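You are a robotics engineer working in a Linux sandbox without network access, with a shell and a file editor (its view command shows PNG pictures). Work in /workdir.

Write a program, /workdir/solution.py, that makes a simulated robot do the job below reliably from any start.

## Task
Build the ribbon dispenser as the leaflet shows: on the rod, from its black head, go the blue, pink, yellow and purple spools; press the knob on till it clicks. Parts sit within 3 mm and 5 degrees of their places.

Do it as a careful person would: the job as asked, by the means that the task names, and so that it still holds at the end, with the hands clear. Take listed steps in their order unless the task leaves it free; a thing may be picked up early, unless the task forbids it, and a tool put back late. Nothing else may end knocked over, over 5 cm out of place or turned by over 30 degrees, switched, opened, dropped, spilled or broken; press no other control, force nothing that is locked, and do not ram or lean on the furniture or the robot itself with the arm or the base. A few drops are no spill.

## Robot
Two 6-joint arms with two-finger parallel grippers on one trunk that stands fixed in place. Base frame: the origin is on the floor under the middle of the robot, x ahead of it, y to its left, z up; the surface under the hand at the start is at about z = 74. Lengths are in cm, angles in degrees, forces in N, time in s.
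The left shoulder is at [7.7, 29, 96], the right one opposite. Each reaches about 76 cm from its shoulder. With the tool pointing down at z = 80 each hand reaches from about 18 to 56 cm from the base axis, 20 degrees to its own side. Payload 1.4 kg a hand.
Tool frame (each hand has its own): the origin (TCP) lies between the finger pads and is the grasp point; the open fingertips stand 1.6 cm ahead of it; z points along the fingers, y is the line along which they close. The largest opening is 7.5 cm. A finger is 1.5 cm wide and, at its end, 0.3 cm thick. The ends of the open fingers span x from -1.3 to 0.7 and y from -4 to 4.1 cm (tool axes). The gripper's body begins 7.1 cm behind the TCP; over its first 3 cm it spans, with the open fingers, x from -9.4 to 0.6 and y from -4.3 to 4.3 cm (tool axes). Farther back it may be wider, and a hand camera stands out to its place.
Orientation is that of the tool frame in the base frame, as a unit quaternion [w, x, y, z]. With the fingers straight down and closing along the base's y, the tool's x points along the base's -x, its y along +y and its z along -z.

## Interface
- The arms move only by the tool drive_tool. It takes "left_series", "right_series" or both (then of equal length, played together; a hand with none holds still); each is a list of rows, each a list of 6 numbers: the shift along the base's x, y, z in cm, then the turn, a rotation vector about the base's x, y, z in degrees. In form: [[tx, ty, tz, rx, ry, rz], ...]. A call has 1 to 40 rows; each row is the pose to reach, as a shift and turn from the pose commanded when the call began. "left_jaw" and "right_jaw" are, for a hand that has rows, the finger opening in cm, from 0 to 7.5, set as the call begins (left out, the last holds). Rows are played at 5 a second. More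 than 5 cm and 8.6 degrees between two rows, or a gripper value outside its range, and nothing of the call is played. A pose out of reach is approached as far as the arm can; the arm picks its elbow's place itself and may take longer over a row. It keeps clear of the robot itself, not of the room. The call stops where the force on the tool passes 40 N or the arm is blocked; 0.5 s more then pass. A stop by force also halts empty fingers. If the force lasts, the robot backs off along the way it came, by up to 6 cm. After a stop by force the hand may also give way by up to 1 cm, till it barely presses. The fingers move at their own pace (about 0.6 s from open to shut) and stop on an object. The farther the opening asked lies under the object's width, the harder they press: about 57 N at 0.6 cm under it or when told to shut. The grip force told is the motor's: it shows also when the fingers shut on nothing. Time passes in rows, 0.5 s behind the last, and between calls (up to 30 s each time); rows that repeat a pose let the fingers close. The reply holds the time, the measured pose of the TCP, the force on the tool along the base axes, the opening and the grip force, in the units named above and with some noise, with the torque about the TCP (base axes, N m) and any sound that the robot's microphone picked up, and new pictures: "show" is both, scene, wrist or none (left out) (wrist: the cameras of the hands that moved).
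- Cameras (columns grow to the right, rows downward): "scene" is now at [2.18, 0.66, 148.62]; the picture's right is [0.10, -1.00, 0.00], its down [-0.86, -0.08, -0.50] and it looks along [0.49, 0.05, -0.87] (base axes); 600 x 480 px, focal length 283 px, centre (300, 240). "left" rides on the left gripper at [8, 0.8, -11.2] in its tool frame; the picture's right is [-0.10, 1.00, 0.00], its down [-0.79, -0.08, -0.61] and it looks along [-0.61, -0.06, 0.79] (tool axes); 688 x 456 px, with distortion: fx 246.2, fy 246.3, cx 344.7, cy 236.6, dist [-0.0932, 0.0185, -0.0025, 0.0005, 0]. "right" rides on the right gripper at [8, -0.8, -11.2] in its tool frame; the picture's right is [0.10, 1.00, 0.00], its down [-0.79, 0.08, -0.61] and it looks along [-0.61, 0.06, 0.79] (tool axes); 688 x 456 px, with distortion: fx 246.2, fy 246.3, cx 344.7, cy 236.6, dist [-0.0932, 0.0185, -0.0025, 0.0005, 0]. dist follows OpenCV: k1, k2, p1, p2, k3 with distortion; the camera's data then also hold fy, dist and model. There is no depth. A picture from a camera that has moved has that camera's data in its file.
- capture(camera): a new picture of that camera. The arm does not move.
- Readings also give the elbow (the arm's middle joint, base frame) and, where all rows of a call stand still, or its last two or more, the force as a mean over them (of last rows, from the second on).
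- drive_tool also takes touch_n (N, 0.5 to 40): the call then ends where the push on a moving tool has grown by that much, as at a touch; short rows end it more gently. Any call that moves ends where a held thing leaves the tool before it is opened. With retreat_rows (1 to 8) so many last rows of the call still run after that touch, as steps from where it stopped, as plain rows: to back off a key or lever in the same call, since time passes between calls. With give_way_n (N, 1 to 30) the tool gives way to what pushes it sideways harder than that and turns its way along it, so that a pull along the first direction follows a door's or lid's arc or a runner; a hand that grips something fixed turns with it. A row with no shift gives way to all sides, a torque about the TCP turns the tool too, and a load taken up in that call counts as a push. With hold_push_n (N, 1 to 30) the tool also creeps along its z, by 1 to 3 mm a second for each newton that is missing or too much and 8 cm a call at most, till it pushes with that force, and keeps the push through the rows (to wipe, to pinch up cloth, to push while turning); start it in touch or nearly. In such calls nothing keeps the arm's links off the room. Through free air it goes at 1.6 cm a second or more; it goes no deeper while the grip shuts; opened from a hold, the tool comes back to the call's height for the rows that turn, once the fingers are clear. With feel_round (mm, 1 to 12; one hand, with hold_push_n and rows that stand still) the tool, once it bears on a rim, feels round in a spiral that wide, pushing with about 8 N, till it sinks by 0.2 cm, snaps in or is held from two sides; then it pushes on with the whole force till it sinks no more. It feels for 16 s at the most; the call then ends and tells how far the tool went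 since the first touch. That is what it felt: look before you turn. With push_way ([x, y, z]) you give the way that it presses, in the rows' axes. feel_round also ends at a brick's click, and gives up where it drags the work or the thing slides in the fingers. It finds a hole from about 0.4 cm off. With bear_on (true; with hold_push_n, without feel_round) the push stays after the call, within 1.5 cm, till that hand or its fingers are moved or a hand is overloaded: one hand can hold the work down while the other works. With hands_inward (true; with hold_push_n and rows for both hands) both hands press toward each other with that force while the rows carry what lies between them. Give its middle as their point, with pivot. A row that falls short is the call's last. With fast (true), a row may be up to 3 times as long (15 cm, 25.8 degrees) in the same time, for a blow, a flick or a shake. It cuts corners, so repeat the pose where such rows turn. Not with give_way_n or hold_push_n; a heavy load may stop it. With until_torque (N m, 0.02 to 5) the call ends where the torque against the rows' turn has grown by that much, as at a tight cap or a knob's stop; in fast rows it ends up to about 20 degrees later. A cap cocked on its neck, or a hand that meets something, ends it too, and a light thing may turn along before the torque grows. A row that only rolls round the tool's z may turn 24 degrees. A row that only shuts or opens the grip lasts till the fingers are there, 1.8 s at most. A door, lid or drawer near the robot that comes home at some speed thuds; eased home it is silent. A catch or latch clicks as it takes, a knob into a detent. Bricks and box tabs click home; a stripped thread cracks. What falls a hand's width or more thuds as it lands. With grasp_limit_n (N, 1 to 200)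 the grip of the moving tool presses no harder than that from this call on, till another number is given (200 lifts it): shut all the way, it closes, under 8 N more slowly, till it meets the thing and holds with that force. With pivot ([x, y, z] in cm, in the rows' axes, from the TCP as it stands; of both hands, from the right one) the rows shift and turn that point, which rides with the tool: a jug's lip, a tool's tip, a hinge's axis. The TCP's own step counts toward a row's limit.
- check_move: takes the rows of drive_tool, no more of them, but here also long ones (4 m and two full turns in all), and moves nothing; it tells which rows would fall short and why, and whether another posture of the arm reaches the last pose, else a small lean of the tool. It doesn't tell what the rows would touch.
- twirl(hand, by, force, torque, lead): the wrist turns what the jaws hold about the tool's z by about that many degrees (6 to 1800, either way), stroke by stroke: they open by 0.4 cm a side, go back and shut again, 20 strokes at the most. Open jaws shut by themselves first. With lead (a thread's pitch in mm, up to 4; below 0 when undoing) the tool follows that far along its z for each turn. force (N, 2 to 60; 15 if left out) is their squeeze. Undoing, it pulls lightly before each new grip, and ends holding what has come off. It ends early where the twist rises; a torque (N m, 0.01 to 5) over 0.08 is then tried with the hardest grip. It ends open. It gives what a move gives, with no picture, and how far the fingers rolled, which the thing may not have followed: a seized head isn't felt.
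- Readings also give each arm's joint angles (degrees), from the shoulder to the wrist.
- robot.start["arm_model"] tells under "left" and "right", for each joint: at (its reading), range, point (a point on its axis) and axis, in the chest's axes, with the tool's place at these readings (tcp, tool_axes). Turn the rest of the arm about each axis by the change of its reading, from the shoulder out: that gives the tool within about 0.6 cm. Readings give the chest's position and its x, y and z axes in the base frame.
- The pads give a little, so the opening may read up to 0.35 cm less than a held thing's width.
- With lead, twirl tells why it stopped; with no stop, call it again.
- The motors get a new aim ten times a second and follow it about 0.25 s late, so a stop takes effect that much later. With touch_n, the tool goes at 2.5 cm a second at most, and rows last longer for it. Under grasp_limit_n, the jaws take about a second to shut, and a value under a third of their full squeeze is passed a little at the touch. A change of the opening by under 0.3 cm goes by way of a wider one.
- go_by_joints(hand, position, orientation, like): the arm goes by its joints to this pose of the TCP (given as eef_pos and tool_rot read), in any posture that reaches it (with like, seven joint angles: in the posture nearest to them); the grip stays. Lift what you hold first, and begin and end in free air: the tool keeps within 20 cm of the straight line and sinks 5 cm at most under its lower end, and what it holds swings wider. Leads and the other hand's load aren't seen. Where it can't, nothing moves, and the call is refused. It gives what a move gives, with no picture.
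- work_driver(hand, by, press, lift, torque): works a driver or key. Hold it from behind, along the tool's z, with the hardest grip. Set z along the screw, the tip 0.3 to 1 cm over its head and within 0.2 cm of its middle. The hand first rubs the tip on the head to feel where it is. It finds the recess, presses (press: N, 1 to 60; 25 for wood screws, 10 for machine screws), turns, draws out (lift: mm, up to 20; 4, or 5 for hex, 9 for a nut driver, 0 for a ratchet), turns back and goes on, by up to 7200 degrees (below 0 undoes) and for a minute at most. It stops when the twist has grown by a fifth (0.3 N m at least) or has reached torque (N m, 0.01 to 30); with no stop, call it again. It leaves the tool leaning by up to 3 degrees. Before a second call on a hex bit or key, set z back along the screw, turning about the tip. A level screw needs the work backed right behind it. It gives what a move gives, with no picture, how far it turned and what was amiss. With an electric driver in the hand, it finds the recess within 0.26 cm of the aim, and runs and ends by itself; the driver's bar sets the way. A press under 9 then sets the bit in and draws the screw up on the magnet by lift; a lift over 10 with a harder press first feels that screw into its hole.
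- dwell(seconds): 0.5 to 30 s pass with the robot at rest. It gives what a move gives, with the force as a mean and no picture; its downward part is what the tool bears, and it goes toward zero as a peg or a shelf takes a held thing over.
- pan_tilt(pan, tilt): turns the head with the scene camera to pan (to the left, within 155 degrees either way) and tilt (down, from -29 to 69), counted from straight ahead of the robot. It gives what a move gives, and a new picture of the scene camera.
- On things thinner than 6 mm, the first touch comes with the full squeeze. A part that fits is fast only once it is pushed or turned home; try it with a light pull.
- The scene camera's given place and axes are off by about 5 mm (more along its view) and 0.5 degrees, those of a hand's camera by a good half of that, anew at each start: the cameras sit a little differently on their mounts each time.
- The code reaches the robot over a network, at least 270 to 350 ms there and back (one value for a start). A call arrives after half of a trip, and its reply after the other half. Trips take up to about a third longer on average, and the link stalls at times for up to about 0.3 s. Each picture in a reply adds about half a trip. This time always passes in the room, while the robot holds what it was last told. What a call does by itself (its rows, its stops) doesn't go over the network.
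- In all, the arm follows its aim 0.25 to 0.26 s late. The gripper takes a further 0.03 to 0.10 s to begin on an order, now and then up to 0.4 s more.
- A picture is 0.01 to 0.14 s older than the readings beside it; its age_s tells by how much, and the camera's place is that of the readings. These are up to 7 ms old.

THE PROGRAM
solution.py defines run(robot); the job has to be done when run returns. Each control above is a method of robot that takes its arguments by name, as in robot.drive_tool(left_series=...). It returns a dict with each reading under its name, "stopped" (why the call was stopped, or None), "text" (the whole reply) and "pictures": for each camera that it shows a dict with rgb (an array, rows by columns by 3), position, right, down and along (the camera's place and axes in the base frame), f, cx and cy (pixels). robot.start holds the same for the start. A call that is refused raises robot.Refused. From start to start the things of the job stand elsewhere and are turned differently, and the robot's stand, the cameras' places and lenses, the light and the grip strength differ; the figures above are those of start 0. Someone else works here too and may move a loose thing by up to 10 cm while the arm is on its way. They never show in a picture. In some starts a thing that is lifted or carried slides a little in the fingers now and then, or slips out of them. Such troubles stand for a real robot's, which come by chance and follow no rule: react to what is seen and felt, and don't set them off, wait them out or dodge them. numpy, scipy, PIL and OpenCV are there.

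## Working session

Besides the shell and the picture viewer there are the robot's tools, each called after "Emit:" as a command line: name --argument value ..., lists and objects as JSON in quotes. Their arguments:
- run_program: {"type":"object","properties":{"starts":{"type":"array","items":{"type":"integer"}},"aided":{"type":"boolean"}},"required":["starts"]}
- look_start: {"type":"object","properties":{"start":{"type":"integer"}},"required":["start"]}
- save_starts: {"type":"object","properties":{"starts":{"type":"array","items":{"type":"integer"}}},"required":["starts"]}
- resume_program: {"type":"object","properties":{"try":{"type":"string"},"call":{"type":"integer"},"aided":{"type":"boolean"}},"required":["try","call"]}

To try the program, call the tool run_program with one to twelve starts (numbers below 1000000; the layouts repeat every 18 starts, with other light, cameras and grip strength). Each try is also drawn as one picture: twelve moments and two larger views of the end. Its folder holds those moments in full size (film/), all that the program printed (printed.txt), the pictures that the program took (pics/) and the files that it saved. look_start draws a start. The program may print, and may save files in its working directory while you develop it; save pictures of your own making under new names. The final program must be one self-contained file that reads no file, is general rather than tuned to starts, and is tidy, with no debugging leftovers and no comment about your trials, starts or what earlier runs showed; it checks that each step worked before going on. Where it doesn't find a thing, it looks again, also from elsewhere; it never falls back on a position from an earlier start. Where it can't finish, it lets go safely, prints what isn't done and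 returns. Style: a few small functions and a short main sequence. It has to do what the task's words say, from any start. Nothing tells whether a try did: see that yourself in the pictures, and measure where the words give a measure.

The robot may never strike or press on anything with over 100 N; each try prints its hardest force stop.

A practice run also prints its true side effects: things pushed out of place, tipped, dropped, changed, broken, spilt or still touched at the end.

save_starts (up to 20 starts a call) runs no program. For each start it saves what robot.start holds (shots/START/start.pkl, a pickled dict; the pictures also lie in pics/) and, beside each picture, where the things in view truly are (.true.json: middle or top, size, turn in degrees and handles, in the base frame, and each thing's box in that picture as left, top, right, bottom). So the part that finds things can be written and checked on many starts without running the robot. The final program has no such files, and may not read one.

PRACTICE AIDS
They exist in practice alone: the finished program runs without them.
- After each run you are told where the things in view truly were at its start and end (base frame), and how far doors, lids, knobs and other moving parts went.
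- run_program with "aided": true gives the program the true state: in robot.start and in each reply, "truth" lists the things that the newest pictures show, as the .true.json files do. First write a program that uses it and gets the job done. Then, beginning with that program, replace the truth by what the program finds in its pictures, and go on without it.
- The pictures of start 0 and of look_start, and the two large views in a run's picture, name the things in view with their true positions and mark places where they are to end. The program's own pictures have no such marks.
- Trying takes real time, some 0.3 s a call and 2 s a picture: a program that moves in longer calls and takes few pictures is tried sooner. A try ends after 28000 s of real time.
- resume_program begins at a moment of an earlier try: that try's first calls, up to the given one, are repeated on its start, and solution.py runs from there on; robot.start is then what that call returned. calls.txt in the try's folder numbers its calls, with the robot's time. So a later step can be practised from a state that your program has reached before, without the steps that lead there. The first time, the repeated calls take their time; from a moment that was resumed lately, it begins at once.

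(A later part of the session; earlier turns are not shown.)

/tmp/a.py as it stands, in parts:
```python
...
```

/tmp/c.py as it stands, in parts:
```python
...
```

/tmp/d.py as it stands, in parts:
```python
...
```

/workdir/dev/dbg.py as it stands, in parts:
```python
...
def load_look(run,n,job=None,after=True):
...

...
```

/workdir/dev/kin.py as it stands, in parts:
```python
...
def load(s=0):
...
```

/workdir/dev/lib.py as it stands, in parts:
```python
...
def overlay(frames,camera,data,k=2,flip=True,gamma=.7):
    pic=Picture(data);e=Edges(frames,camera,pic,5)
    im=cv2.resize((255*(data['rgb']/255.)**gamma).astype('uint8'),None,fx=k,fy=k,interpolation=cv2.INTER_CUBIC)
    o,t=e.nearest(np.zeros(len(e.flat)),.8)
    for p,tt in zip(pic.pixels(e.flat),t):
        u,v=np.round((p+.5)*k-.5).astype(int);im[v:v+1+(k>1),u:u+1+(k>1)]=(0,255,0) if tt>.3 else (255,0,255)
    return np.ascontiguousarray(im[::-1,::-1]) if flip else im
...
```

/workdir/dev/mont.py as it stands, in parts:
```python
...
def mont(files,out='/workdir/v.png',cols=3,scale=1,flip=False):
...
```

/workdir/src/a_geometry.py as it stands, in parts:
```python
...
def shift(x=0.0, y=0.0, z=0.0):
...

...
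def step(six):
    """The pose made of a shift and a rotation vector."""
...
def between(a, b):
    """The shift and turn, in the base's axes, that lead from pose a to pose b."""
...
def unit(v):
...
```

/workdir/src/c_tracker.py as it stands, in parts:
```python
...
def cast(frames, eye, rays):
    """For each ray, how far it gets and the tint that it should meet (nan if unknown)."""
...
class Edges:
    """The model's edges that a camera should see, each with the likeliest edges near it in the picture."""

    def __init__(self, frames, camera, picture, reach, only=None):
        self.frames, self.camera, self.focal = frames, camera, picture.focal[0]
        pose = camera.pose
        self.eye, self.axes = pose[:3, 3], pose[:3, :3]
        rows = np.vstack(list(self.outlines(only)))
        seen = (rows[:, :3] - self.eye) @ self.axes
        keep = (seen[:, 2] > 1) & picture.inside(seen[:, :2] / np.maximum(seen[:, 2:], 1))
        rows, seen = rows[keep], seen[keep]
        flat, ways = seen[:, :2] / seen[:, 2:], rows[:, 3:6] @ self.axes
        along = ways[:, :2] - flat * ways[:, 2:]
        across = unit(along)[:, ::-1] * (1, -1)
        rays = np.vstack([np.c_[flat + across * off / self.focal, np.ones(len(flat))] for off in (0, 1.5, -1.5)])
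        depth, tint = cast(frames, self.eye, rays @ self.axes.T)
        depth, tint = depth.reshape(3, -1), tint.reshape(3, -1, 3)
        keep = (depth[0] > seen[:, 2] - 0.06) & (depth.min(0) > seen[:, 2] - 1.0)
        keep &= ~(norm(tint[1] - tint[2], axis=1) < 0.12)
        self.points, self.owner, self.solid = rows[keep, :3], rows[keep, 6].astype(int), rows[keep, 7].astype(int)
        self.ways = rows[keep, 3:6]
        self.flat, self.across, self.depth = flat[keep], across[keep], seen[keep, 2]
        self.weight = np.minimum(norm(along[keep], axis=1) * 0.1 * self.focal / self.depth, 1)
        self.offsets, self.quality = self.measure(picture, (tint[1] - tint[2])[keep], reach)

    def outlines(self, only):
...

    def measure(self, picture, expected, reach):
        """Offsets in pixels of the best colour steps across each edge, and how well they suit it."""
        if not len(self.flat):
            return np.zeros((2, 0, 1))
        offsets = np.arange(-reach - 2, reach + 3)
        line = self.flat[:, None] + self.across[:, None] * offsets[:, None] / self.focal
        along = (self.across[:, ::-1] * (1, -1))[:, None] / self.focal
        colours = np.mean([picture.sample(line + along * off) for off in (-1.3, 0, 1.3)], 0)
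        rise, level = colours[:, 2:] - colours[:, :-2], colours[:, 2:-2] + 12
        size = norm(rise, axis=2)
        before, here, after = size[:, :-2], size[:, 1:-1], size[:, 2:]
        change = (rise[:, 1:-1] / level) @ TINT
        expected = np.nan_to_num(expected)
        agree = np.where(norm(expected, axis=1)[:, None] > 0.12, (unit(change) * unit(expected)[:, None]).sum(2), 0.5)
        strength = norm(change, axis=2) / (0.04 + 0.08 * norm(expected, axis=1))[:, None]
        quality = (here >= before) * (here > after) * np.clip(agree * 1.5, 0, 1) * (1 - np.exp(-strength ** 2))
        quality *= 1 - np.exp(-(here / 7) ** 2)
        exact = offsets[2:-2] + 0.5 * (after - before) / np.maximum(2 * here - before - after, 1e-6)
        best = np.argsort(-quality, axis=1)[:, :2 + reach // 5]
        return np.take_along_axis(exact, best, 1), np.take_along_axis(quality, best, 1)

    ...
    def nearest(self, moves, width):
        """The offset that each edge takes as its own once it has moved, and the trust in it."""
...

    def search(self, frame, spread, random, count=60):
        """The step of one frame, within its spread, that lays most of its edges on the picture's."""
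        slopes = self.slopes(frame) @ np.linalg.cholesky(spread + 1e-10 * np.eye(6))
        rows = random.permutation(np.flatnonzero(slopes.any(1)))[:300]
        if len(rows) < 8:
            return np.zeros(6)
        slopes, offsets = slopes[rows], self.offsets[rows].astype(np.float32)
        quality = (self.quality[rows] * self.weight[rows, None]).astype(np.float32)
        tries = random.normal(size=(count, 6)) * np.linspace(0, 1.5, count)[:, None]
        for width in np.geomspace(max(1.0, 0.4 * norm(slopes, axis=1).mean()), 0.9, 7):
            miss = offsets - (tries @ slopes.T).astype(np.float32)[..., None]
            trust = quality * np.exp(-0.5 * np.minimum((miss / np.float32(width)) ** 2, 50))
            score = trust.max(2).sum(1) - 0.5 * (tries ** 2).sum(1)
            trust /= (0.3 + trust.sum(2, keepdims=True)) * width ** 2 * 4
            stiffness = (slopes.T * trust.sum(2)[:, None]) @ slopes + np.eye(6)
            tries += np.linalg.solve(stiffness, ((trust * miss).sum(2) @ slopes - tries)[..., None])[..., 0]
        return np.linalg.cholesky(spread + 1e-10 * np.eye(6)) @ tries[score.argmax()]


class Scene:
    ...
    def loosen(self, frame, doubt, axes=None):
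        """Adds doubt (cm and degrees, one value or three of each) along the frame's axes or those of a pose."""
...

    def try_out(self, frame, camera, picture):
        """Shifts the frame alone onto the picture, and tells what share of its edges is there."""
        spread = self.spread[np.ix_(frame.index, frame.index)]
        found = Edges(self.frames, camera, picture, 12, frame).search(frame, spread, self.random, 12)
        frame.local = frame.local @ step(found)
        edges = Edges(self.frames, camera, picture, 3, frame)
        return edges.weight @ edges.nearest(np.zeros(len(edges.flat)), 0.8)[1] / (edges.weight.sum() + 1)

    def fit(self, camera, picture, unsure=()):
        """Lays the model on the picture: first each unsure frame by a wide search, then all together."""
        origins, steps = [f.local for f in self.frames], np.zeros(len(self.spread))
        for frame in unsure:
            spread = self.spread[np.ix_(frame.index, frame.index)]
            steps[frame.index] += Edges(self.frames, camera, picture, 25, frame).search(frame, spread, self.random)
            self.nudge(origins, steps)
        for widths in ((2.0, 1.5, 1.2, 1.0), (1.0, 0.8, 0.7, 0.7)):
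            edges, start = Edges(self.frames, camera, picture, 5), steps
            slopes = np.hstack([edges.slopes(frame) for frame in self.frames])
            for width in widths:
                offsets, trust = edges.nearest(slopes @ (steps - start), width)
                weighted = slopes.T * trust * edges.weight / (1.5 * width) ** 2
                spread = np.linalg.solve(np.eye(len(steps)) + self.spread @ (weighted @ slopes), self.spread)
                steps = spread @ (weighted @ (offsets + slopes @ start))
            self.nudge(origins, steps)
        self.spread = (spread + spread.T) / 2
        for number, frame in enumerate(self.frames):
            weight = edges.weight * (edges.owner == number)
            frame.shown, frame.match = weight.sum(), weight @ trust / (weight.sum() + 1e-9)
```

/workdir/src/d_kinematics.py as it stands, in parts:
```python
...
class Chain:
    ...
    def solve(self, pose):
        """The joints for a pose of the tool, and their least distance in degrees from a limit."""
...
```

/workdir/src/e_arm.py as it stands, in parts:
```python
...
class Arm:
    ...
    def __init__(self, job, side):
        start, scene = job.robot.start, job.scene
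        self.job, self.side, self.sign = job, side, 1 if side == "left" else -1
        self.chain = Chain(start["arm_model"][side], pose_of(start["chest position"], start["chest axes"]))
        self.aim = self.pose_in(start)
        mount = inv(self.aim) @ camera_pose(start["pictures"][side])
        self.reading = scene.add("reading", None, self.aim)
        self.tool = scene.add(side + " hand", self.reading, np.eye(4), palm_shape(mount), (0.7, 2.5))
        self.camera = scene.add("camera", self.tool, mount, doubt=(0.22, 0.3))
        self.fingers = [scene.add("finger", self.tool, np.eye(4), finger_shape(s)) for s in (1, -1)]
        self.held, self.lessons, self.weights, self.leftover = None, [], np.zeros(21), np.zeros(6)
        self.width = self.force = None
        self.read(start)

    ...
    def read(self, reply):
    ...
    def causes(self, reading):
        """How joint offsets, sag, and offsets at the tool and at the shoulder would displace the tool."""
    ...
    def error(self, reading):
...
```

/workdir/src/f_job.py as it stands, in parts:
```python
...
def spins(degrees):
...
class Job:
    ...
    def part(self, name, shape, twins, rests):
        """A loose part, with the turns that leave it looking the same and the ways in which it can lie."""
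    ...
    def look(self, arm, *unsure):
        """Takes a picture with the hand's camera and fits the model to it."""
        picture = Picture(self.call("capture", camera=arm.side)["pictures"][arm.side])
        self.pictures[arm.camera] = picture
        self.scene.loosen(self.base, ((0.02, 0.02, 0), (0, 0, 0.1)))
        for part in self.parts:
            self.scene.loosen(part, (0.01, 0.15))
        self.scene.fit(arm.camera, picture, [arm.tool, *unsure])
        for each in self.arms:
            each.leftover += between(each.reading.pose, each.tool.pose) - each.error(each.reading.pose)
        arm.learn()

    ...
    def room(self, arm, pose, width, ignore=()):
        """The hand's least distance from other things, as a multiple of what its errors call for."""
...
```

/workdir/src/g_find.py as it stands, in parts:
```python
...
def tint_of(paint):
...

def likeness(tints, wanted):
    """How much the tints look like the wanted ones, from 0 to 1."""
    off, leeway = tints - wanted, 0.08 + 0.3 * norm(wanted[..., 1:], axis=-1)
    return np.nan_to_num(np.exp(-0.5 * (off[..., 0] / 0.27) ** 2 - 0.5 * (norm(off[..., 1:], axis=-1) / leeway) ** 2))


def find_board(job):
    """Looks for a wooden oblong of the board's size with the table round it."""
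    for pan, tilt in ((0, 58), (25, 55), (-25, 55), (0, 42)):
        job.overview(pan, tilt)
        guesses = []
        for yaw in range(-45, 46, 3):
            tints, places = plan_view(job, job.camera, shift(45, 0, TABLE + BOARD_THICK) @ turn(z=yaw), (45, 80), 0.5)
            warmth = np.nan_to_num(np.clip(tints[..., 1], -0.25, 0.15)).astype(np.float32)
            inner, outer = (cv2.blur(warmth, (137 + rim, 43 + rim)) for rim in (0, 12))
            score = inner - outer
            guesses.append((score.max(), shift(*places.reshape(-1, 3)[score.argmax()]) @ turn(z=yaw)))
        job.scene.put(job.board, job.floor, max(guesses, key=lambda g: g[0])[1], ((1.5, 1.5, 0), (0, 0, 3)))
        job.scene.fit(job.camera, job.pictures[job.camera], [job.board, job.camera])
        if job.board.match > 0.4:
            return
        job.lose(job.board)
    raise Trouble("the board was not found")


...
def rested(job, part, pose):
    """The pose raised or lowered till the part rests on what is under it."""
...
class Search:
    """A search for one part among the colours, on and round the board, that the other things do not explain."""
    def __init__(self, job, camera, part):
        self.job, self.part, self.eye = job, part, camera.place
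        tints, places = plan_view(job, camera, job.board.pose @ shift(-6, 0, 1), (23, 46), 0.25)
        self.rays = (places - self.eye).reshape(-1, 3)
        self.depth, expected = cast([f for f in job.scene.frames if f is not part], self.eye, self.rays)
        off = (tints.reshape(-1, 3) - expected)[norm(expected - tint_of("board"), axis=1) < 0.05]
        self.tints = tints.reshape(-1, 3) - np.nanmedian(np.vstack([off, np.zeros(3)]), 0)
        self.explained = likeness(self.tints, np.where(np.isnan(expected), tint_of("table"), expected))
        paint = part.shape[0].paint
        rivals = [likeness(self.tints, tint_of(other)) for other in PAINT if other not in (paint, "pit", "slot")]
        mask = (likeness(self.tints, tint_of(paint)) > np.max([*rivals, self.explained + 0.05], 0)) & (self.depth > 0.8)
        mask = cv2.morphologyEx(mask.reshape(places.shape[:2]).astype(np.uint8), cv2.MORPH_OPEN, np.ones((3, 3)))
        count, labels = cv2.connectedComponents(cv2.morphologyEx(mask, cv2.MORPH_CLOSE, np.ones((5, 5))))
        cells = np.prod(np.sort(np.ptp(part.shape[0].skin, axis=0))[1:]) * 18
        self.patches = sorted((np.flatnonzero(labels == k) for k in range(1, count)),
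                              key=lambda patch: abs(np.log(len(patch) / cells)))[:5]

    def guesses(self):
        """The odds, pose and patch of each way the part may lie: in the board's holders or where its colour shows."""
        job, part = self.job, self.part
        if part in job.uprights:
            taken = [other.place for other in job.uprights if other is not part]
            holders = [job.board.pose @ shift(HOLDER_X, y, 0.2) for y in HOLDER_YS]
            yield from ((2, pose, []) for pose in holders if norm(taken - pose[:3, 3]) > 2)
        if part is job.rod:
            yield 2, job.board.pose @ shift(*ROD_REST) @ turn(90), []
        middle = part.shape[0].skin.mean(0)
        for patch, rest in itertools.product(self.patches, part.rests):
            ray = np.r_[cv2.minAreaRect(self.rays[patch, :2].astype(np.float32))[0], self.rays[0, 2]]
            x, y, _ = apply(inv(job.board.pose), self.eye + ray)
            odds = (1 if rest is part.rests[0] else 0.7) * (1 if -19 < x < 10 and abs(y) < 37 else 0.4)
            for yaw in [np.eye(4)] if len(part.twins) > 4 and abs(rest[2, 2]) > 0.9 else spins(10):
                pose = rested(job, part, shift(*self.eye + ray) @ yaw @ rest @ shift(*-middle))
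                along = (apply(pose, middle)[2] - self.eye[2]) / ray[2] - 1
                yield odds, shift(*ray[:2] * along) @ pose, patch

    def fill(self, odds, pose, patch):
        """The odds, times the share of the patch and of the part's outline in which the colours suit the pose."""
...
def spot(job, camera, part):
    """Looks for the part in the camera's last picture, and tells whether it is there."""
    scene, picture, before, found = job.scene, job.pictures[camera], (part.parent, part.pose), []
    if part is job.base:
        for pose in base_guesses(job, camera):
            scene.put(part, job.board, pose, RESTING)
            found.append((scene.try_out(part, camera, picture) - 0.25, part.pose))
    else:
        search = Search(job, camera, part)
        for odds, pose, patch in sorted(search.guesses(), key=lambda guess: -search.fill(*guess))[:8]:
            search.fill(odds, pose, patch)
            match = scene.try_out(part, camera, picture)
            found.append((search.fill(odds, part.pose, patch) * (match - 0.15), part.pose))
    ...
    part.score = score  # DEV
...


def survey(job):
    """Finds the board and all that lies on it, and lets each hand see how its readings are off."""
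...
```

```bash
cd /workdir; grep -h "look r" runs/007_start*/log.txt; python dev/mont.py 2 0.6 runs/007_start{13,2}/o*right.jpg
```

```text
  [10] look r [ 0.13  0.59 -0.08 -0.61 -0.86 -0.19] boar 284/0.08 base 351/0.18
  [12] look r [-0.19 -0.44  0.05  0.25  0.66 -2.16] boar 196/0.11 base 208/0.18
  [9] look r [-0.6   0.92  0.7   0.21 -2.04  1.81] boar 303/0.25 base 287/0.50
  [11] look r [ 0.74 -0.28 -0.33 -0.1  -1.29  0.53] boar 160/0.68 base 212/0.80
  [10] look r [ 0.21  0.03  0.02 -1.18 -1.    2.31] boar 293/0.07 base 312/0.06
  [12] look r [-0.25  0.18  0.11  0.58  0.07 -0.12] boar 193/0.13 base 219/0.16
  [9] look r [-0.38  0.44 -0.42 -1.47 -0.36 -0.55] boar 281/0.13 base 317/0.27
  [11] look r [-0.4  -0.09  0.16  0.05 -1.13 -0.6 ] boar 198/0.16 base 216/0.20
  [9] look r [-0.24  0.21  0.38  1.74 -0.12 -1.37] boar 292/0.68 base 313/0.80
  [11] look r [-0.09 -0.27 -0.02 -0.53  0.34 -0.25] boar 201/0.73 base 210/0.71
  [10] look r [-0.94  0.94  0.79  0.05 -2.15  0.36] boar 302/0.78 base 289/0.85
  [12] look r [ 0.28 -0.66 -0.1  -0.18 -0.53 -0.56] boar 194/0.72 base 204/0.80
  [10] look r [ 0.05 -1.23 -0.2  -2.51 -1.64  0.36] boar 262/0.73 base 330/0.83
  [12] look r [-0.14 -0.38  0.13 -0.71  0.37 -0.4 ] boar 201/0.71 base 214/0.81
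  [10] look r [ 0.04  0.49  0.08 -0.31 -1.48  1.56] boar 294/0.77 base 304/0.84
  [12] look r [ 0.13 -0.34  0.02 -0.33 -0.17 -0.43] boar 197/0.74 base 210/0.81
```

View /workdir/v.png

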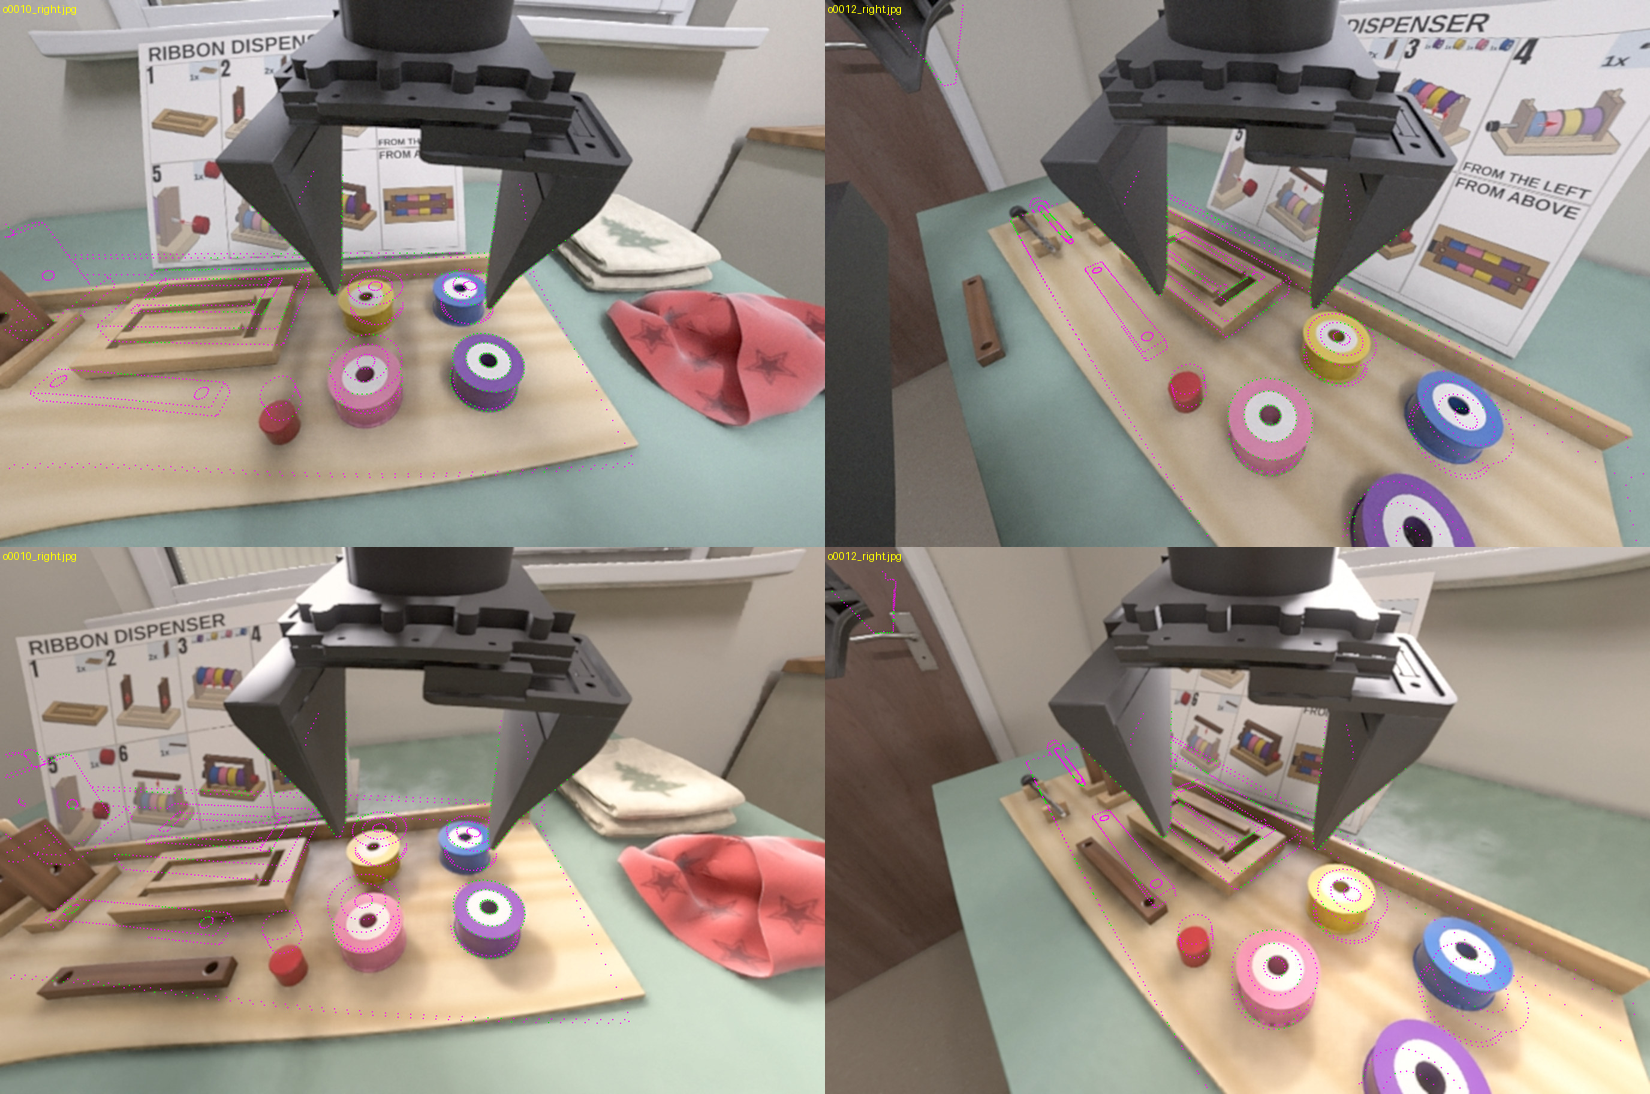

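```bash
cd /workdir; python - <<'E'
p='src/c_tracker.py';s=open(p).read()
i=s.index('    def try_out');j=s.index('        for widths in ((2.0')
s=s[:i]+'''    def seek(self, frame, camera, picture, tries=1, reach=30):
        """Shifts the frame alone onto the picture, and tells what share of the edges that it moves is there."""
        origin, found = frame.local, []
        root = np.linalg.cholesky(self.spread[np.ix_(frame.index, frame.index)] + 1e-10 * np.eye(6))
        for attempt in range(tries):
            frame.local = origin @ step(root @ self.random.normal(size=6) * np.sqrt(attempt) * 0.7)
            for pixels, share in ((reach, 1), (8, 0.3)):
                edges = Edges(self.frames, camera, picture, pixels, frame)
                change = edges.search(frame, root * share, self.random, 2 * pixels)
                moves, frame.local = edges.slopes(frame) @ change, frame.local @ step(change)
            found.append((edges.weight @ edges.nearest(moves, 0.9)[1] / (edges.weight.sum() + 1), frame.local))
            if found[-1][0] > 0.5 or (attempt == 0 and edges.weight.sum() < 15):
                break
        best = max(found, key=lambda f: f[0])
        match, frame.local = best if best[0] > found[0][0] + 0.1 else found[0]
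        return match

    def fit(self, camera, picture, unsure=(), tries=1):
        """Lays the model on the picture: first each unsure frame by a wide search, then all together."""
        origins, steps = [f.local for f in self.frames], np.zeros(len(self.spread))
        for frame in unsure:
            origin = frame.local
            self.seek(frame, camera, picture, tries)
            steps[frame.index] = change = between(np.eye(4), inv(origin) @ frame.local)
            self.spread[np.ix_(frame.index, frame.index)] += 0.2 * np.outer(change, change)
'''+s[j:]
s=s.replace('''    def search(self, frame, spread, random, count=60):
        """The step of one frame, within its spread, that lays most of its edges on the picture's."""
        slopes = self.slopes(frame) @ np.linalg.cholesky(spread + 1e-10 * np.eye(6))''','''    def search(self, frame, root, random, count):
        """The step of one frame that lays most edges on the picture's; root is that of the step's covariance."""
        slopes = self.slopes(frame) @ root''')
s=s.replace("return np.linalg.cholesky(spread + 1e-10 * np.eye(6)) @ tries[score.argmax()]","return root @ tries[score.argmax()]")
open(p,'w').write(s)
p='src/g_find.py';s=open(p).read()
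s=s.replace("scene.try_out(part, camera, picture)","scene.seek(part, camera, picture, reach=12)")
open(p,'w').write(s)
p='src/f_job.py';s=open(p).read()
s=s.replace("[arm.tool, *unsure])","[arm.tool, *unsure], tries=12)")
open(p,'w').write(s)
E
cat > /tmp/e.py <<'E'
import sys; sys.path.insert(0,'/workdir/dev')
from dbg import *
for run in sys.argv[1:]:
    fs=sorted(glob.glob(f'runs/{run}/l0*.pkl'))
    for f in fs[0],fs[2]:
        job,arm,pic,u,_=load_look(run,int(f[-8:-4]),after=False);t=time.time();b=arm.tool.pose
        job.scene.fit(arm.camera,job.pictures[arm.camera],[arm.tool],12)
        print(run,arm.side,between(b,arm.tool.pose),'%.2f %.2f %.1fs'%(job.board.match,job.base.match,time.time()-t))
E
python /tmp/e.py $(cd runs; ls -d 007*)
```

```text
007_start13 left [-0.51  0.91  0.45  1.18 -0.49 -4.34] 0.77 0.86 0.4s
007_start13 right [-0.1   0.19 -0.09  0.67 -1.79  0.43] 0.12 0.18 1.6s
007_start15 left [ 0.05  1.18  0.   -2.88  4.42  0.65] 0.67 0.83 0.2s
007_start15 right [-0.36  1.19  0.46  0.01 -3.18  2.98] 0.72 0.86 0.2s
007_start2 left [ 0.19 -0.36  0.25 -0.81  0.03  1.54] 0.69 0.81 0.2s
007_start2 right [ 0.28 -0.46  0.71  4.55 -3.65 -3.99] 0.72 0.83 0.9s
007_start3 left [ 0.47  0.56  0.44 -0.58 -1.07 -0.56] 0.69 0.89 0.3s
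007_start3 right [ 0.48  0.74  0.29 -1.14 -4.56 -0.06] 0.65 0.77 0.9s
007_start4 left [-0.52  0.31  0.53 -0.95 -2.16  0.85] 0.68 0.83 0.2s
007_start4 right [-0.26  0.24  0.39  1.75 -0.12 -1.32] 0.68 0.80 0.2s
007_start5 left [-0.29  1.24 -0.07  1.01  4.34  1.44] 0.77 0.82 0.5s
007_start5 right [-0.83  1.02  1.03 -0.01 -2.22  0.86] 0.79 0.85 0.2s
007_start6 left [-0.52  0.16  0.32  0.02  1.82  0.59] 0.67 0.78 0.2s
007_start6 right [ 0.02 -1.23 -0.21 -2.54 -1.69  0.2 ] 0.74 0.83 0.2s
007_start9 left [ 0.36  0.74  0.64  0.89  0.68 -0.07] 0.72 0.83 0.2s
007_start9 right [ 0.07  0.49  0.08 -0.31 -1.54  1.66] 0.78 0.84 0.2s
```

```bash
cd /workdir; cat > /tmp/e.py <<'E'
import sys; sys.path.insert(0,'/workdir/dev')
from dbg import *
for run,n in (('007_start13',10),('007_start2',10),('007_start3',9)):
  for k in range(4):
    job,arm,pic,u,_=load_look(run,n,after=False);t=time.time();b=arm.tool.pose
    C=arm.causes(arm.reading.pose);R=np.kron(np.eye(2),b[:3,:3].T);i=np.ix_(arm.tool.index,arm.tool.index)
    if k==0:print(np.sqrt(np.diag(C@C.T)))
    job.scene.spread[i]=R@C@C.T@R.T*1.3+np.diag([.1,.1,.1,.5,.5,.5])
    job.scene.random=np.random.default_rng(k)
    job.scene.fit(arm.camera,job.pictures[arm.camera],[arm.tool],40)
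    print(run,arm.side,between(b,arm.tool.pose),'%.2f %.2f %.1fs'%(job.board.match,job.base.match,time.time()-t))
E
python /tmp/e.py
```

```text
[1.5  1.47 1.35 2.22 2.41 2.13]
007_start13 right [ 0.55  0.44  0.17  1.32 -1.71 -5.64] 0.53 0.74 5.1s
007_start13 right [ 0.55  0.45  0.16  1.28 -1.74 -5.69] 0.54 0.75 0.2s
007_start13 right [ 0.57  0.56  0.09  0.91 -1.97 -6.1 ] 0.78 0.78 0.2s
007_start13 right [ 0.55  0.39  0.21  1.46 -1.59 -5.49] 0.51 0.71 4.9s
[1.58 1.41 1.41 1.53 2.92 2.14]
007_start2 right [ 0.12 -0.48  0.8   4.49 -3.39 -4.26] 0.61 0.84 5.0s
007_start2 right [ 0.18 -0.5   0.71  4.56 -3.65 -4.13] 0.71 0.83 0.5s
007_start2 right [ 0.19 -0.5   0.71  4.55 -3.67 -4.1 ] 0.72 0.83 0.6s
007_start2 right [-0.27 -0.11  0.31  0.85 -4.15 -1.34] 0.09 0.12 4.8s
[1.58 1.46 1.49 1.7  2.85 2.14]
007_start3 right [ 0.54  0.76  0.29 -1.12 -4.63  0.09] 0.65 0.77 0.2s
007_start3 right [ 0.54  0.76  0.29 -1.12 -4.63  0.1 ] 0.65 0.77 0.2s
007_start3 right [ 0.54  0.76  0.29 -1.12 -4.64  0.1 ] 0.65 0.77 0.2s
007_start3 right [ 0.54  0.76  0.29 -1.12 -4.64  0.1 ] 0.65 0.77 0.2s
```

```bash
cd /workdir; python - <<'E'
p='src/c_tracker.py';s=open(p).read()
i=s.index('    def seek');j=s.index('    def fit')
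s=s[:i]+'''    def seek(self, frame, camera, picture, tries=1):
        """Shifts the frame alone onto the picture, and tells what share of the edges that it moves is there."""
        origin, found = frame.local, []
        root = np.linalg.cholesky(self.spread[np.ix_(frame.index, frame.index)] + 1e-10 * np.eye(6))
        for attempt in range(tries):
            frame.local = origin @ step(root @ self.random.normal(size=6) * np.sqrt(attempt) * 0.5)
            for share in np.array([1, 0.35, 0.12]) * (1 + 0.1 * attempt):
                edges = Edges(self.frames, camera, frame)
                slopes = edges.slopes(frame)
                reach = int(min(4 + 2.5 * share * norm(slopes @ root, axis=1).max(initial=0), 70))
                change = edges.measure(picture, reach).search(slopes, root * share, self.random, 10 + reach)
                frame.local = frame.local @ step(change)
                if reach < 16:
                    break
            found.append((edges.weight @ edges.nearest(slopes @ change, 1.0)[1] / (edges.weight.sum() + 1), frame.local))
            if found[-1][0] > 0.45 or (attempt == 0 and edges.weight.sum() < 15):
                break
        best = max(found, key=lambda f: f[0])
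        match, frame.local = best if best[0] > found[0][0] + 0.1 else found[0]
        return match

'''+s[j:]
s=s.replace("def __init__(self, frames, camera, picture, reach, only=None):\n        self.frames, self.camera, self.focal = frames, camera, picture.focal[0]",
"def __init__(self, frames, camera, picture, only=None):\n        self.frames, self.camera, self.picture, self.focal = frames, camera, picture, picture.focal[0]")
s=s.replace("Edges(self.frames, camera, frame)","Edges(self.frames, camera, picture, frame)").replace("edges.measure(picture, reach)","edges.measure(reach)")
s=s.replace("        self.offsets, self.quality = self.measure(picture, (tint[1] - tint[2])[keep], reach)\n","        self.expected = np.nan_to_num(tint[1] - tint[2])[keep]\n        self.offsets, self.quality = np.zeros((2, len(self.flat), 1))\n")
s=s.replace('''    def measure(self, picture, expected, reach):
        """Offsets in pixels of the best colour steps across each edge, and how well they suit it."""
        if not len(self.flat):
            return np.zeros((2, 0, 1))
''','''    def measure(self, reach):
        """Finds the offsets in pixels of the best colour steps across each edge, and how well they suit it."""
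        if not len(self.flat):
            return self
        picture, expected = self.picture, self.expected
''').replace("        expected = np.nan_to_num(expected)\n","")
s=s.replace("        return np.take_along_axis(exact, best, 1), np.take_along_axis(quality, best, 1)","        self.offsets, self.quality = np.take_along_axis(exact, best, 1), np.take_along_axis(quality, best, 1)\n        return self")
s=s.replace("def search(self, frame, root, random, count):","def search(self, slopes, root, random, count):").replace("        slopes = self.slopes(frame) @ root\n","        slopes = slopes @ root\n")
s=s.replace("Edges(self.frames, camera, picture, 5), steps","Edges(self.frames, camera, picture).measure(5), steps")
open(p,'w').write(s)
p='dev/lib.py';s=open(p).read()
s=s.replace("Edges(frames,camera,pic,5)","Edges(frames,camera,pic).measure(5)")
open(p,'w').write(s)
p='src/e_arm.py';s=open(p).read()
s=s.replace("(0.7, 2.5))","(0.7, 3.2))")
open(p,'w').write(s)
E
cat > /tmp/e.py <<'E'
import sys; sys.path.insert(0,'/workdir/dev')
from dbg import *
for run,n in (('007_start13',10),('007_start2',10),('007_start3',9),('007_start15',9)):
  for k in range(4):
    job,arm,pic,u,_=load_look(run,n,after=False);t=time.time();b=arm.tool.pose
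    job.scene.loosen(arm.tool,(0,2))
    job.scene.random=np.random.default_rng(k)
    job.scene.fit(arm.camera,job.pictures[arm.camera],[arm.tool],12)
    print(run,arm.side,between(b,arm.tool.pose),'%.2f %.2f %.1fs'%(job.board.match,job.base.match,time.time()-t))
E
python /tmp/e.py
```

```text
007_start13 right [ 0.55  0.58  0.09  0.9  -1.97 -6.11] 0.79 0.78 0.4s
007_start13 right [ 0.54  0.58  0.09  0.9  -1.97 -6.12] 0.79 0.78 0.4s
007_start13 right [ 0.55  0.58  0.09  0.9  -1.97 -6.11] 0.79 0.78 0.4s
007_start13 right [ 0.51  0.45  0.18  1.35 -1.71 -5.6 ] 0.54 0.75 0.4s
007_start2 right [ 0.32 -0.44  0.71  4.54 -3.67 -3.96] 0.72 0.83 0.4s
007_start2 right [ 0.27 -0.45  0.71  4.55 -3.66 -4.  ] 0.72 0.84 0.9s
007_start2 right [ 0.29 -0.45  0.71  4.55 -3.67 -3.98] 0.72 0.84 0.6s
007_start2 right [ 0.29 -0.45  0.71  4.55 -3.67 -3.99] 0.71 0.84 0.6s
007_start3 right [ 0.55  0.76  0.29 -1.13 -4.66  0.07] 0.65 0.77 0.4s
007_start3 right [ 0.55  0.76  0.29 -1.13 -4.66  0.06] 0.65 0.77 0.4s
007_start3 right [ 0.55  0.76  0.29 -1.13 -4.67  0.07] 0.65 0.77 0.4s
007_start3 right [ 0.54  0.75  0.29 -1.13 -4.66  0.06] 0.65 0.77 0.4s
007_start15 right [-0.36  1.18  0.46  0.01 -3.23  2.99] 0.73 0.86 0.6s
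007_start15 right [-0.35  1.18  0.46  0.01 -3.23  3.  ] 0.73 0.86 0.4s
007_start15 right [-0.35  1.18  0.46  0.01 -3.23  3.01] 0.73 0.86 0.9s
007_start15 right [-0.35  1.19  0.46  0.02 -3.23  3.01] 0.73 0.86 0.6s
```

```bash
cd /workdir; sed -i 's/, picture, reach=12)/, picture)/' src/g_find.py; cat > /tmp/e.py <<'E'
import sys; sys.path.insert(0,'/workdir/dev')
from dbg import *
out=[]
for run,n,k in (('007_start4',9,3),('007_start6',10,4),('007_start6',12,4),('007_start9',10,3)):
    job,arm,pic,u,_=load_look(run,n)
    f=job.parts[k];old=f.pose;S=Search(job,arm.camera,f)
    im=np.nan_to_num(np.exp(S.tints@inv(TINT))).clip(0,255).astype('uint8');im2=im.copy()
    for p in S.patches:im2[p]=(0,0,255)
    out+=[im.reshape(185,-1,3)[::-1,::-1].copy(),im2.reshape(185,-1,3)[::-1,::-1].copy()]
    d,e=cast([f],S.eye,S.rays);m=norm(e[:,1:]-tint_of(f.shape[0].paint)[1:],axis=1)<1e-3
    print([len(p) for p in S.patches],S.fill(1,old,[]),np.nanpercentile(S.tints[m],[20,50,80],axis=0).T.ravel(),tint_of(f.shape[0].paint))
mont(out,cols=2,scale=2)
E
python /tmp/e.py
```

```text
[304, 147, 48, 29, 9] 0.8503648264154171 [ 2.56  2.99  3.04  0.5   0.58  0.62 -0.35 -0.3  -0.17] [ 3.    0.51 -0.19]
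[20] 0.5278759310106291 [2.17 2.64 3.1  0.08 0.11 0.38 0.27 0.36 1.12] [2.95 0.14 0.81]
[136, 9] 0.6038090455395272 [2.56 3.17 3.2  0.07 0.09 0.28 0.36 0.44 0.98] [2.95 0.14 0.81]
[280, 34, 14] 0.8233725023952706 [ 2.61  2.79  2.88  0.53  0.62  0.65 -0.32 -0.26 -0.16] [ 3.    0.51 -0.19]
```

View /workdir/v.png

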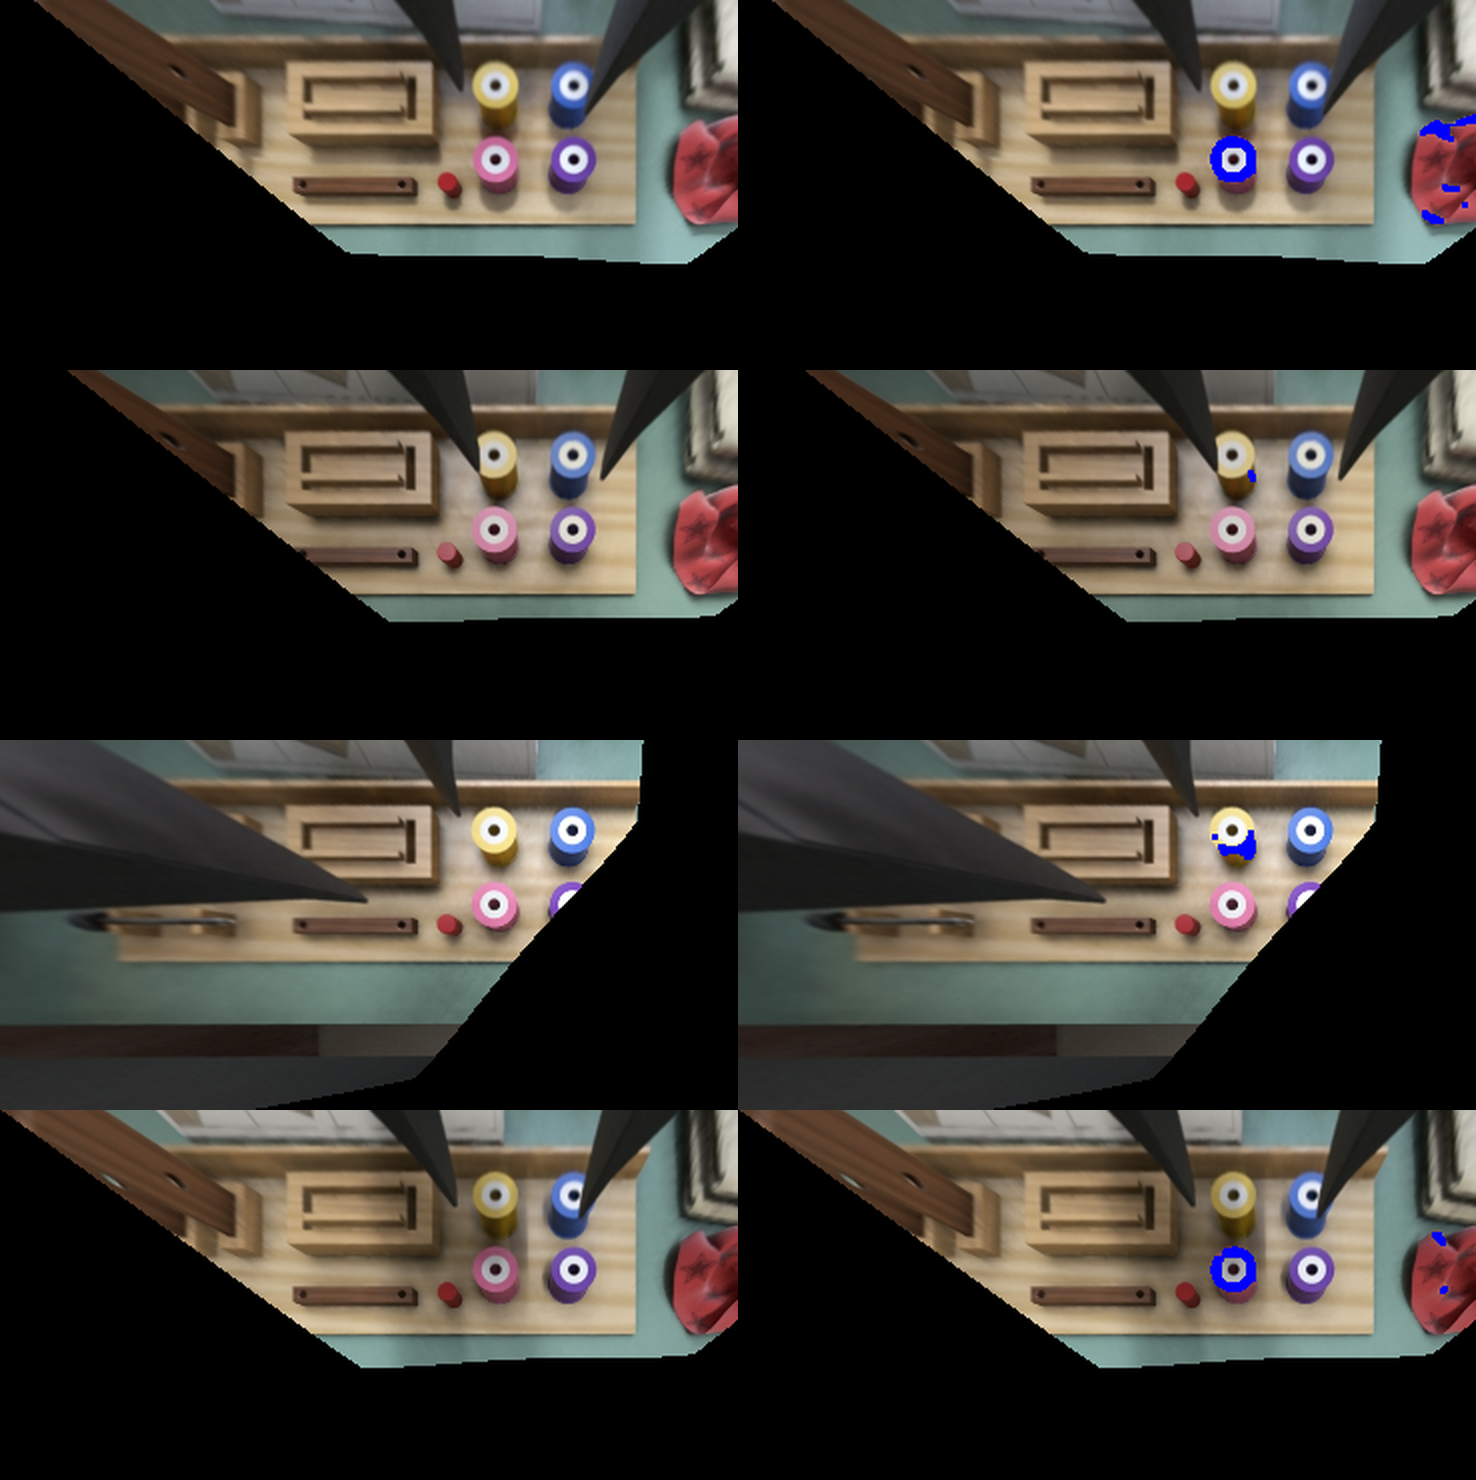

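```bash
cd /workdir; python - <<'E'
p='src/g_find.py';s=open(p).read()
i=s.index('def likeness');j=s.index('def find_board')
s=s[:i]+'''def likeness(tints, wanted):
    """How much the tints look like the wanted ones, from 0 to 1; shade and glare count less than hue."""
    off, depth = tints - wanted, norm(wanted[..., 1:], axis=-1)
    paler = (off[..., 1:] * unit(wanted[..., 1:])).sum(-1) ** 2
    other_hue = (off[..., 1:] ** 2).sum(-1) - paler
    return np.nan_to_num(np.exp(-0.5 * ((off[..., 0] / 0.3) ** 2 + paler / (0.08 + 0.4 * depth) ** 2
                                        + other_hue / (0.08 + 0.2 * depth) ** 2)))


'''+s[j:]
i=s.index('        paint = part.shape[0].paint');j=s.index('        mask = cv2.morph')
s=s[:i]+'''        paints = {part.shape[0].paint} | ({"white"} if part in job.spools else set())
        own, rival = (np.max([likeness(self.tints, tint_of(paint)) for paint in group], 0)
                      for group in (paints, PAINT.keys() - paints - {"pit", "slot", "steel"}))
        mask = (own > np.maximum(rival, self.explained + 0.05)) & (self.depth > 0.8)
'''+s[j:]
s=s.replace('''            for yaw in [np.eye(4)] if len(part.twins) > 4 and abs(rest[2, 2]) > 0.9 else spins(10):
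                pose = rested(job, part, shift(*self.eye + ray) @ yaw @ rest @ shift(*-middle))
''','''            alike = len(part.twins) > 4 and abs(rest[2, 2]) > 0.9
            for move in [shift(x, y) for x in (-1, 0, 1) for y in (-1, 0, 1)] if alike else spins(10):
                pose = rested(job, part, shift(*self.eye + ray) @ move @ rest @ shift(*-middle))
''')
open(p,'w').write(s)
E
python /tmp/c.py 007_start{13,15,2,3} & python /tmp/c.py 007_start{4,5,6,9}; wait; python /tmp/d.py 007_start{5,9} > /tmp/o1 & python /tmp/d.py 007_start{4,6}; wait; cat /tmp/o1
```

```text
13 18s [] [0.69 0.87 0.5  0.58 0.57 0.47 0.64 0.34 0.4  0.37]
15 18s [] [0.71 0.68 0.64 0.41 0.43 0.26 0.5  0.39 0.35 0.38]
2 19s ['blue spool 0.6/0', 'purple spool 0.5/0'] [0.63 0.68 0.56 0.54 0.59 0.46 0.63 0.49 0.46 0.46]
3 18s ['handle 0.7/90'] [0.6  0.63 0.43 0.39 0.5  0.3  0.52 0.45 0.28 0.32]
4 19s [] [0.71 0.68 0.52 0.48 0.57 0.37 0.6  0.44 0.41 0.39]
5 18s [] [0.67 0.85 0.69 0.55 0.6  0.47 0.67 0.38 0.48 0.45]
6 18s ['handle 1075.7/0'] [0.68 0.7  0.52 0.49 0.57 0.39 0.64 0.45 0.41 0.08]
9 18s ['pink spool 9.1/0', 'purple spool 8.9/0'] [0.7  0.77 0.53 0.42 0.45 0.32 0.45 0.33 0.33 0.29]
4 [2.66 0.41 0.37] [3.07 0.19 0.33] [2.61 0.34 0.26] [2.98 0.12 0.2 ]
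   base:309/0.61 upri:67/0.61 upri:69/0.55 blue:84/0.40 pink:52/0.28 yell:121/0.48 purp:0/0.00 rod:174/0.60 knob:48/0.30 hand:157/0.40
   base:212/0.58 upri:122/0.84 upri:97/0.51 blue:0/0.00 pink:38/0.07 yell:5/0.00 purp:22/0.51 rod:75/0.12 knob:31/0.25 hand:139/0.38
   base:313/0.58 upri:93/0.63 upri:1/0.07 blue:91/0.53 pink:146/0.51 yell:101/0.41 purp:145/0.55 rod:0/0.05 knob:45/0.43 hand:157/0.44
   base:210/0.49 upri:0/0.02 upri:0/0.01 blue:159/0.48 pink:142/0.54 yell:146/0.47 purp:52/0.23 rod:79/0.32 knob:44/0.41 hand:130/0.34
6 [2.86 0.22 0.08] [3.05 0.15 0.24] [2.61 0.34 0.26] [2.98 0.12 0.2 ]
   base:315/0.56 upri:70/0.63 upri:69/0.60 blue:59/0.37 pink:46/0.00 yell:125/0.46 purp:0/-0.00 rod:173/0.53 knob:48/0.25 hand:157/0.44
   base:206/0.55 upri:123/0.77 upri:99/0.35 blue:0/0.08 pink:62/0.30 yell:0/-0.01 purp:45/0.41 rod:77/0.14 knob:31/0.16 hand:148/0.38
   base:330/0.61 upri:51/0.36 upri:0/-0.00 blue:108/0.56 pink:151/0.50 yell:97/0.29 purp:150/0.57 rod:0/-0.00 knob:46/0.52 hand:132/0.39
   base:214/0.58 upri:0/0.03 upri:0/0.03 blue:157/0.51 pink:141/0.57 yell:147/0.36 purp:41/0.20 rod:72/0.23 knob:45/0.52 hand:128/0.38
5 [2.59 0.31 0.2 ] [2.96 0.14 0.22] [2.61 0.34 0.26] [2.98 0.12 0.2 ]
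   base:325/0.61 upri:65/0.74 upri:73/0.51 blue:16/0.02 pink:21/-0.00 yell:131/0.54 purp:0/-0.00 rod:173/0.51 knob:30/0.39 hand:158/0.42
   base:207/0.59 upri:122/0.78 upri:117/0.46 blue:0/0.00 pink:41/0.06 yell:2/0.01 purp:24/0.49 rod:81/0.13 knob:31/0.12!29.8/0 hand:149/0.39
   base:290/0.64 upri:116/0.64 upri:42/0.73 blue:83/0.49 pink:145/0.55 yell:96/0.49 purp:146/0.58 rod:16/0.08 knob:45/0.51 hand:155/0.51
   base:205/0.57 upri:0/0.01 upri:0/0.01 blue:158/0.55 pink:140/0.57 yell:145/0.56 purp:37/-0.00 rod:76/0.25 knob:45/0.50 hand:125/0.42
9 [2.51 0.32 0.29] [2.92 0.12 0.25] [2.61 0.34 0.26] [2.98 0.12 0.2 ]
   base:323/0.62 upri:71/0.63 upri:72/0.44 blue:36/0.21 pink:31/0.02 yell:129/0.53 purp:0/0.02 rod:175/0.56 knob:34/0.31 hand:158/0.43
   base:207/0.58 upri:117/0.69 upri:100/0.33 blue:0/0.00 pink:43/0.04 yell:1/-0.00 purp:25/0.37 rod:77/0.10 knob:31/0.08 hand:151/0.38
   base:304/0.63 upri:116/0.68 upri:19/0.26 blue:89/0.54 pink:148/0.56 yell:105/0.35 purp:152/0.59 rod:0/0.01 knob:46/0.45 hand:156/0.48
   base:210/0.53 upri:0/0.14!24.0/90 upri:0/0.14!24.0/91 blue:158/0.54 pink:142/0.56 yell:146/0.55 purp:37/0.01 rod:73/0.23 knob:45/0.51 hand:129/0.42
```

```bash
cd /workdir; python - <<'E'
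import sys; sys.path.insert(0,'/workdir/dev')
from dbg import *
job=pickle.load(open('runs/007_start5/survey.pkl','rb'))[0]
for a in job.arms:
    print(a.chain.range.T,a.chain.points,a.chain.axes,a.chain.rest,sep='\n')
P=shift(45,10,82)@DOWN
t=time.time()
for k in range(100):job.left.chain.solve(P)
print((time.time()-t)*10,'ms');t=time.time()
for k in range(100):job.left.error(P)
print((time.time()-t)*10,'ms');t=time.time()
for k in range(100):job.room(job.left,P,5)
print((time.time()-t)*10,'ms')
E
```

```text
[[-148.  -88.    2.  -88.    2. -118.]
 [ 173.  118.  175.   88.  178.  118.]]
[[  6.01  30.02  91.91]
 [  7.61  31.22  96.  ]
 [  9.16  32.38 122.33]
 [ 29.31  47.47 120.85]
 [ 32.48  49.86 113.46]
 [ 29.31  47.51 109.92]]
[[ 0.    0.   -1.  ]
 [-0.6   0.8   0.  ]
 [-0.6   0.8   0.  ]
 [-0.6   0.8   0.  ]
 [ 0.8   0.6   0.  ]
 [ 0.   -0.01  1.  ]]
[-36.87   4.19 102.92  72.77  90.36 -36.63]
[[-148.  -88.    2.  -88.    2. -118.]
 [ 173.  118.  175.   88.  178.  118.]]
[[  5.99 -29.98  91.91]
 [  7.73 -30.97  96.  ]
 [  9.92 -32.22 122.28]
 [ 31.51 -44.51 126.64]
 [ 34.97 -46.48 119.26]
 [ 31.53 -44.57 115.72]]
[[ 0.    0.    1.  ]
 [ 0.49  0.87  0.  ]
 [ 0.49  0.87  0.  ]
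 [ 0.49  0.87  0.  ]
 [-0.87  0.49 -0.  ]
 [-0.   -0.01 -1.  ]]
[-29.64   5.49  88.3   85.98  90.57 -29.37]
0.1827716827392578 ms
0.40549516677856445 ms
3.2603907585144043 ms
```

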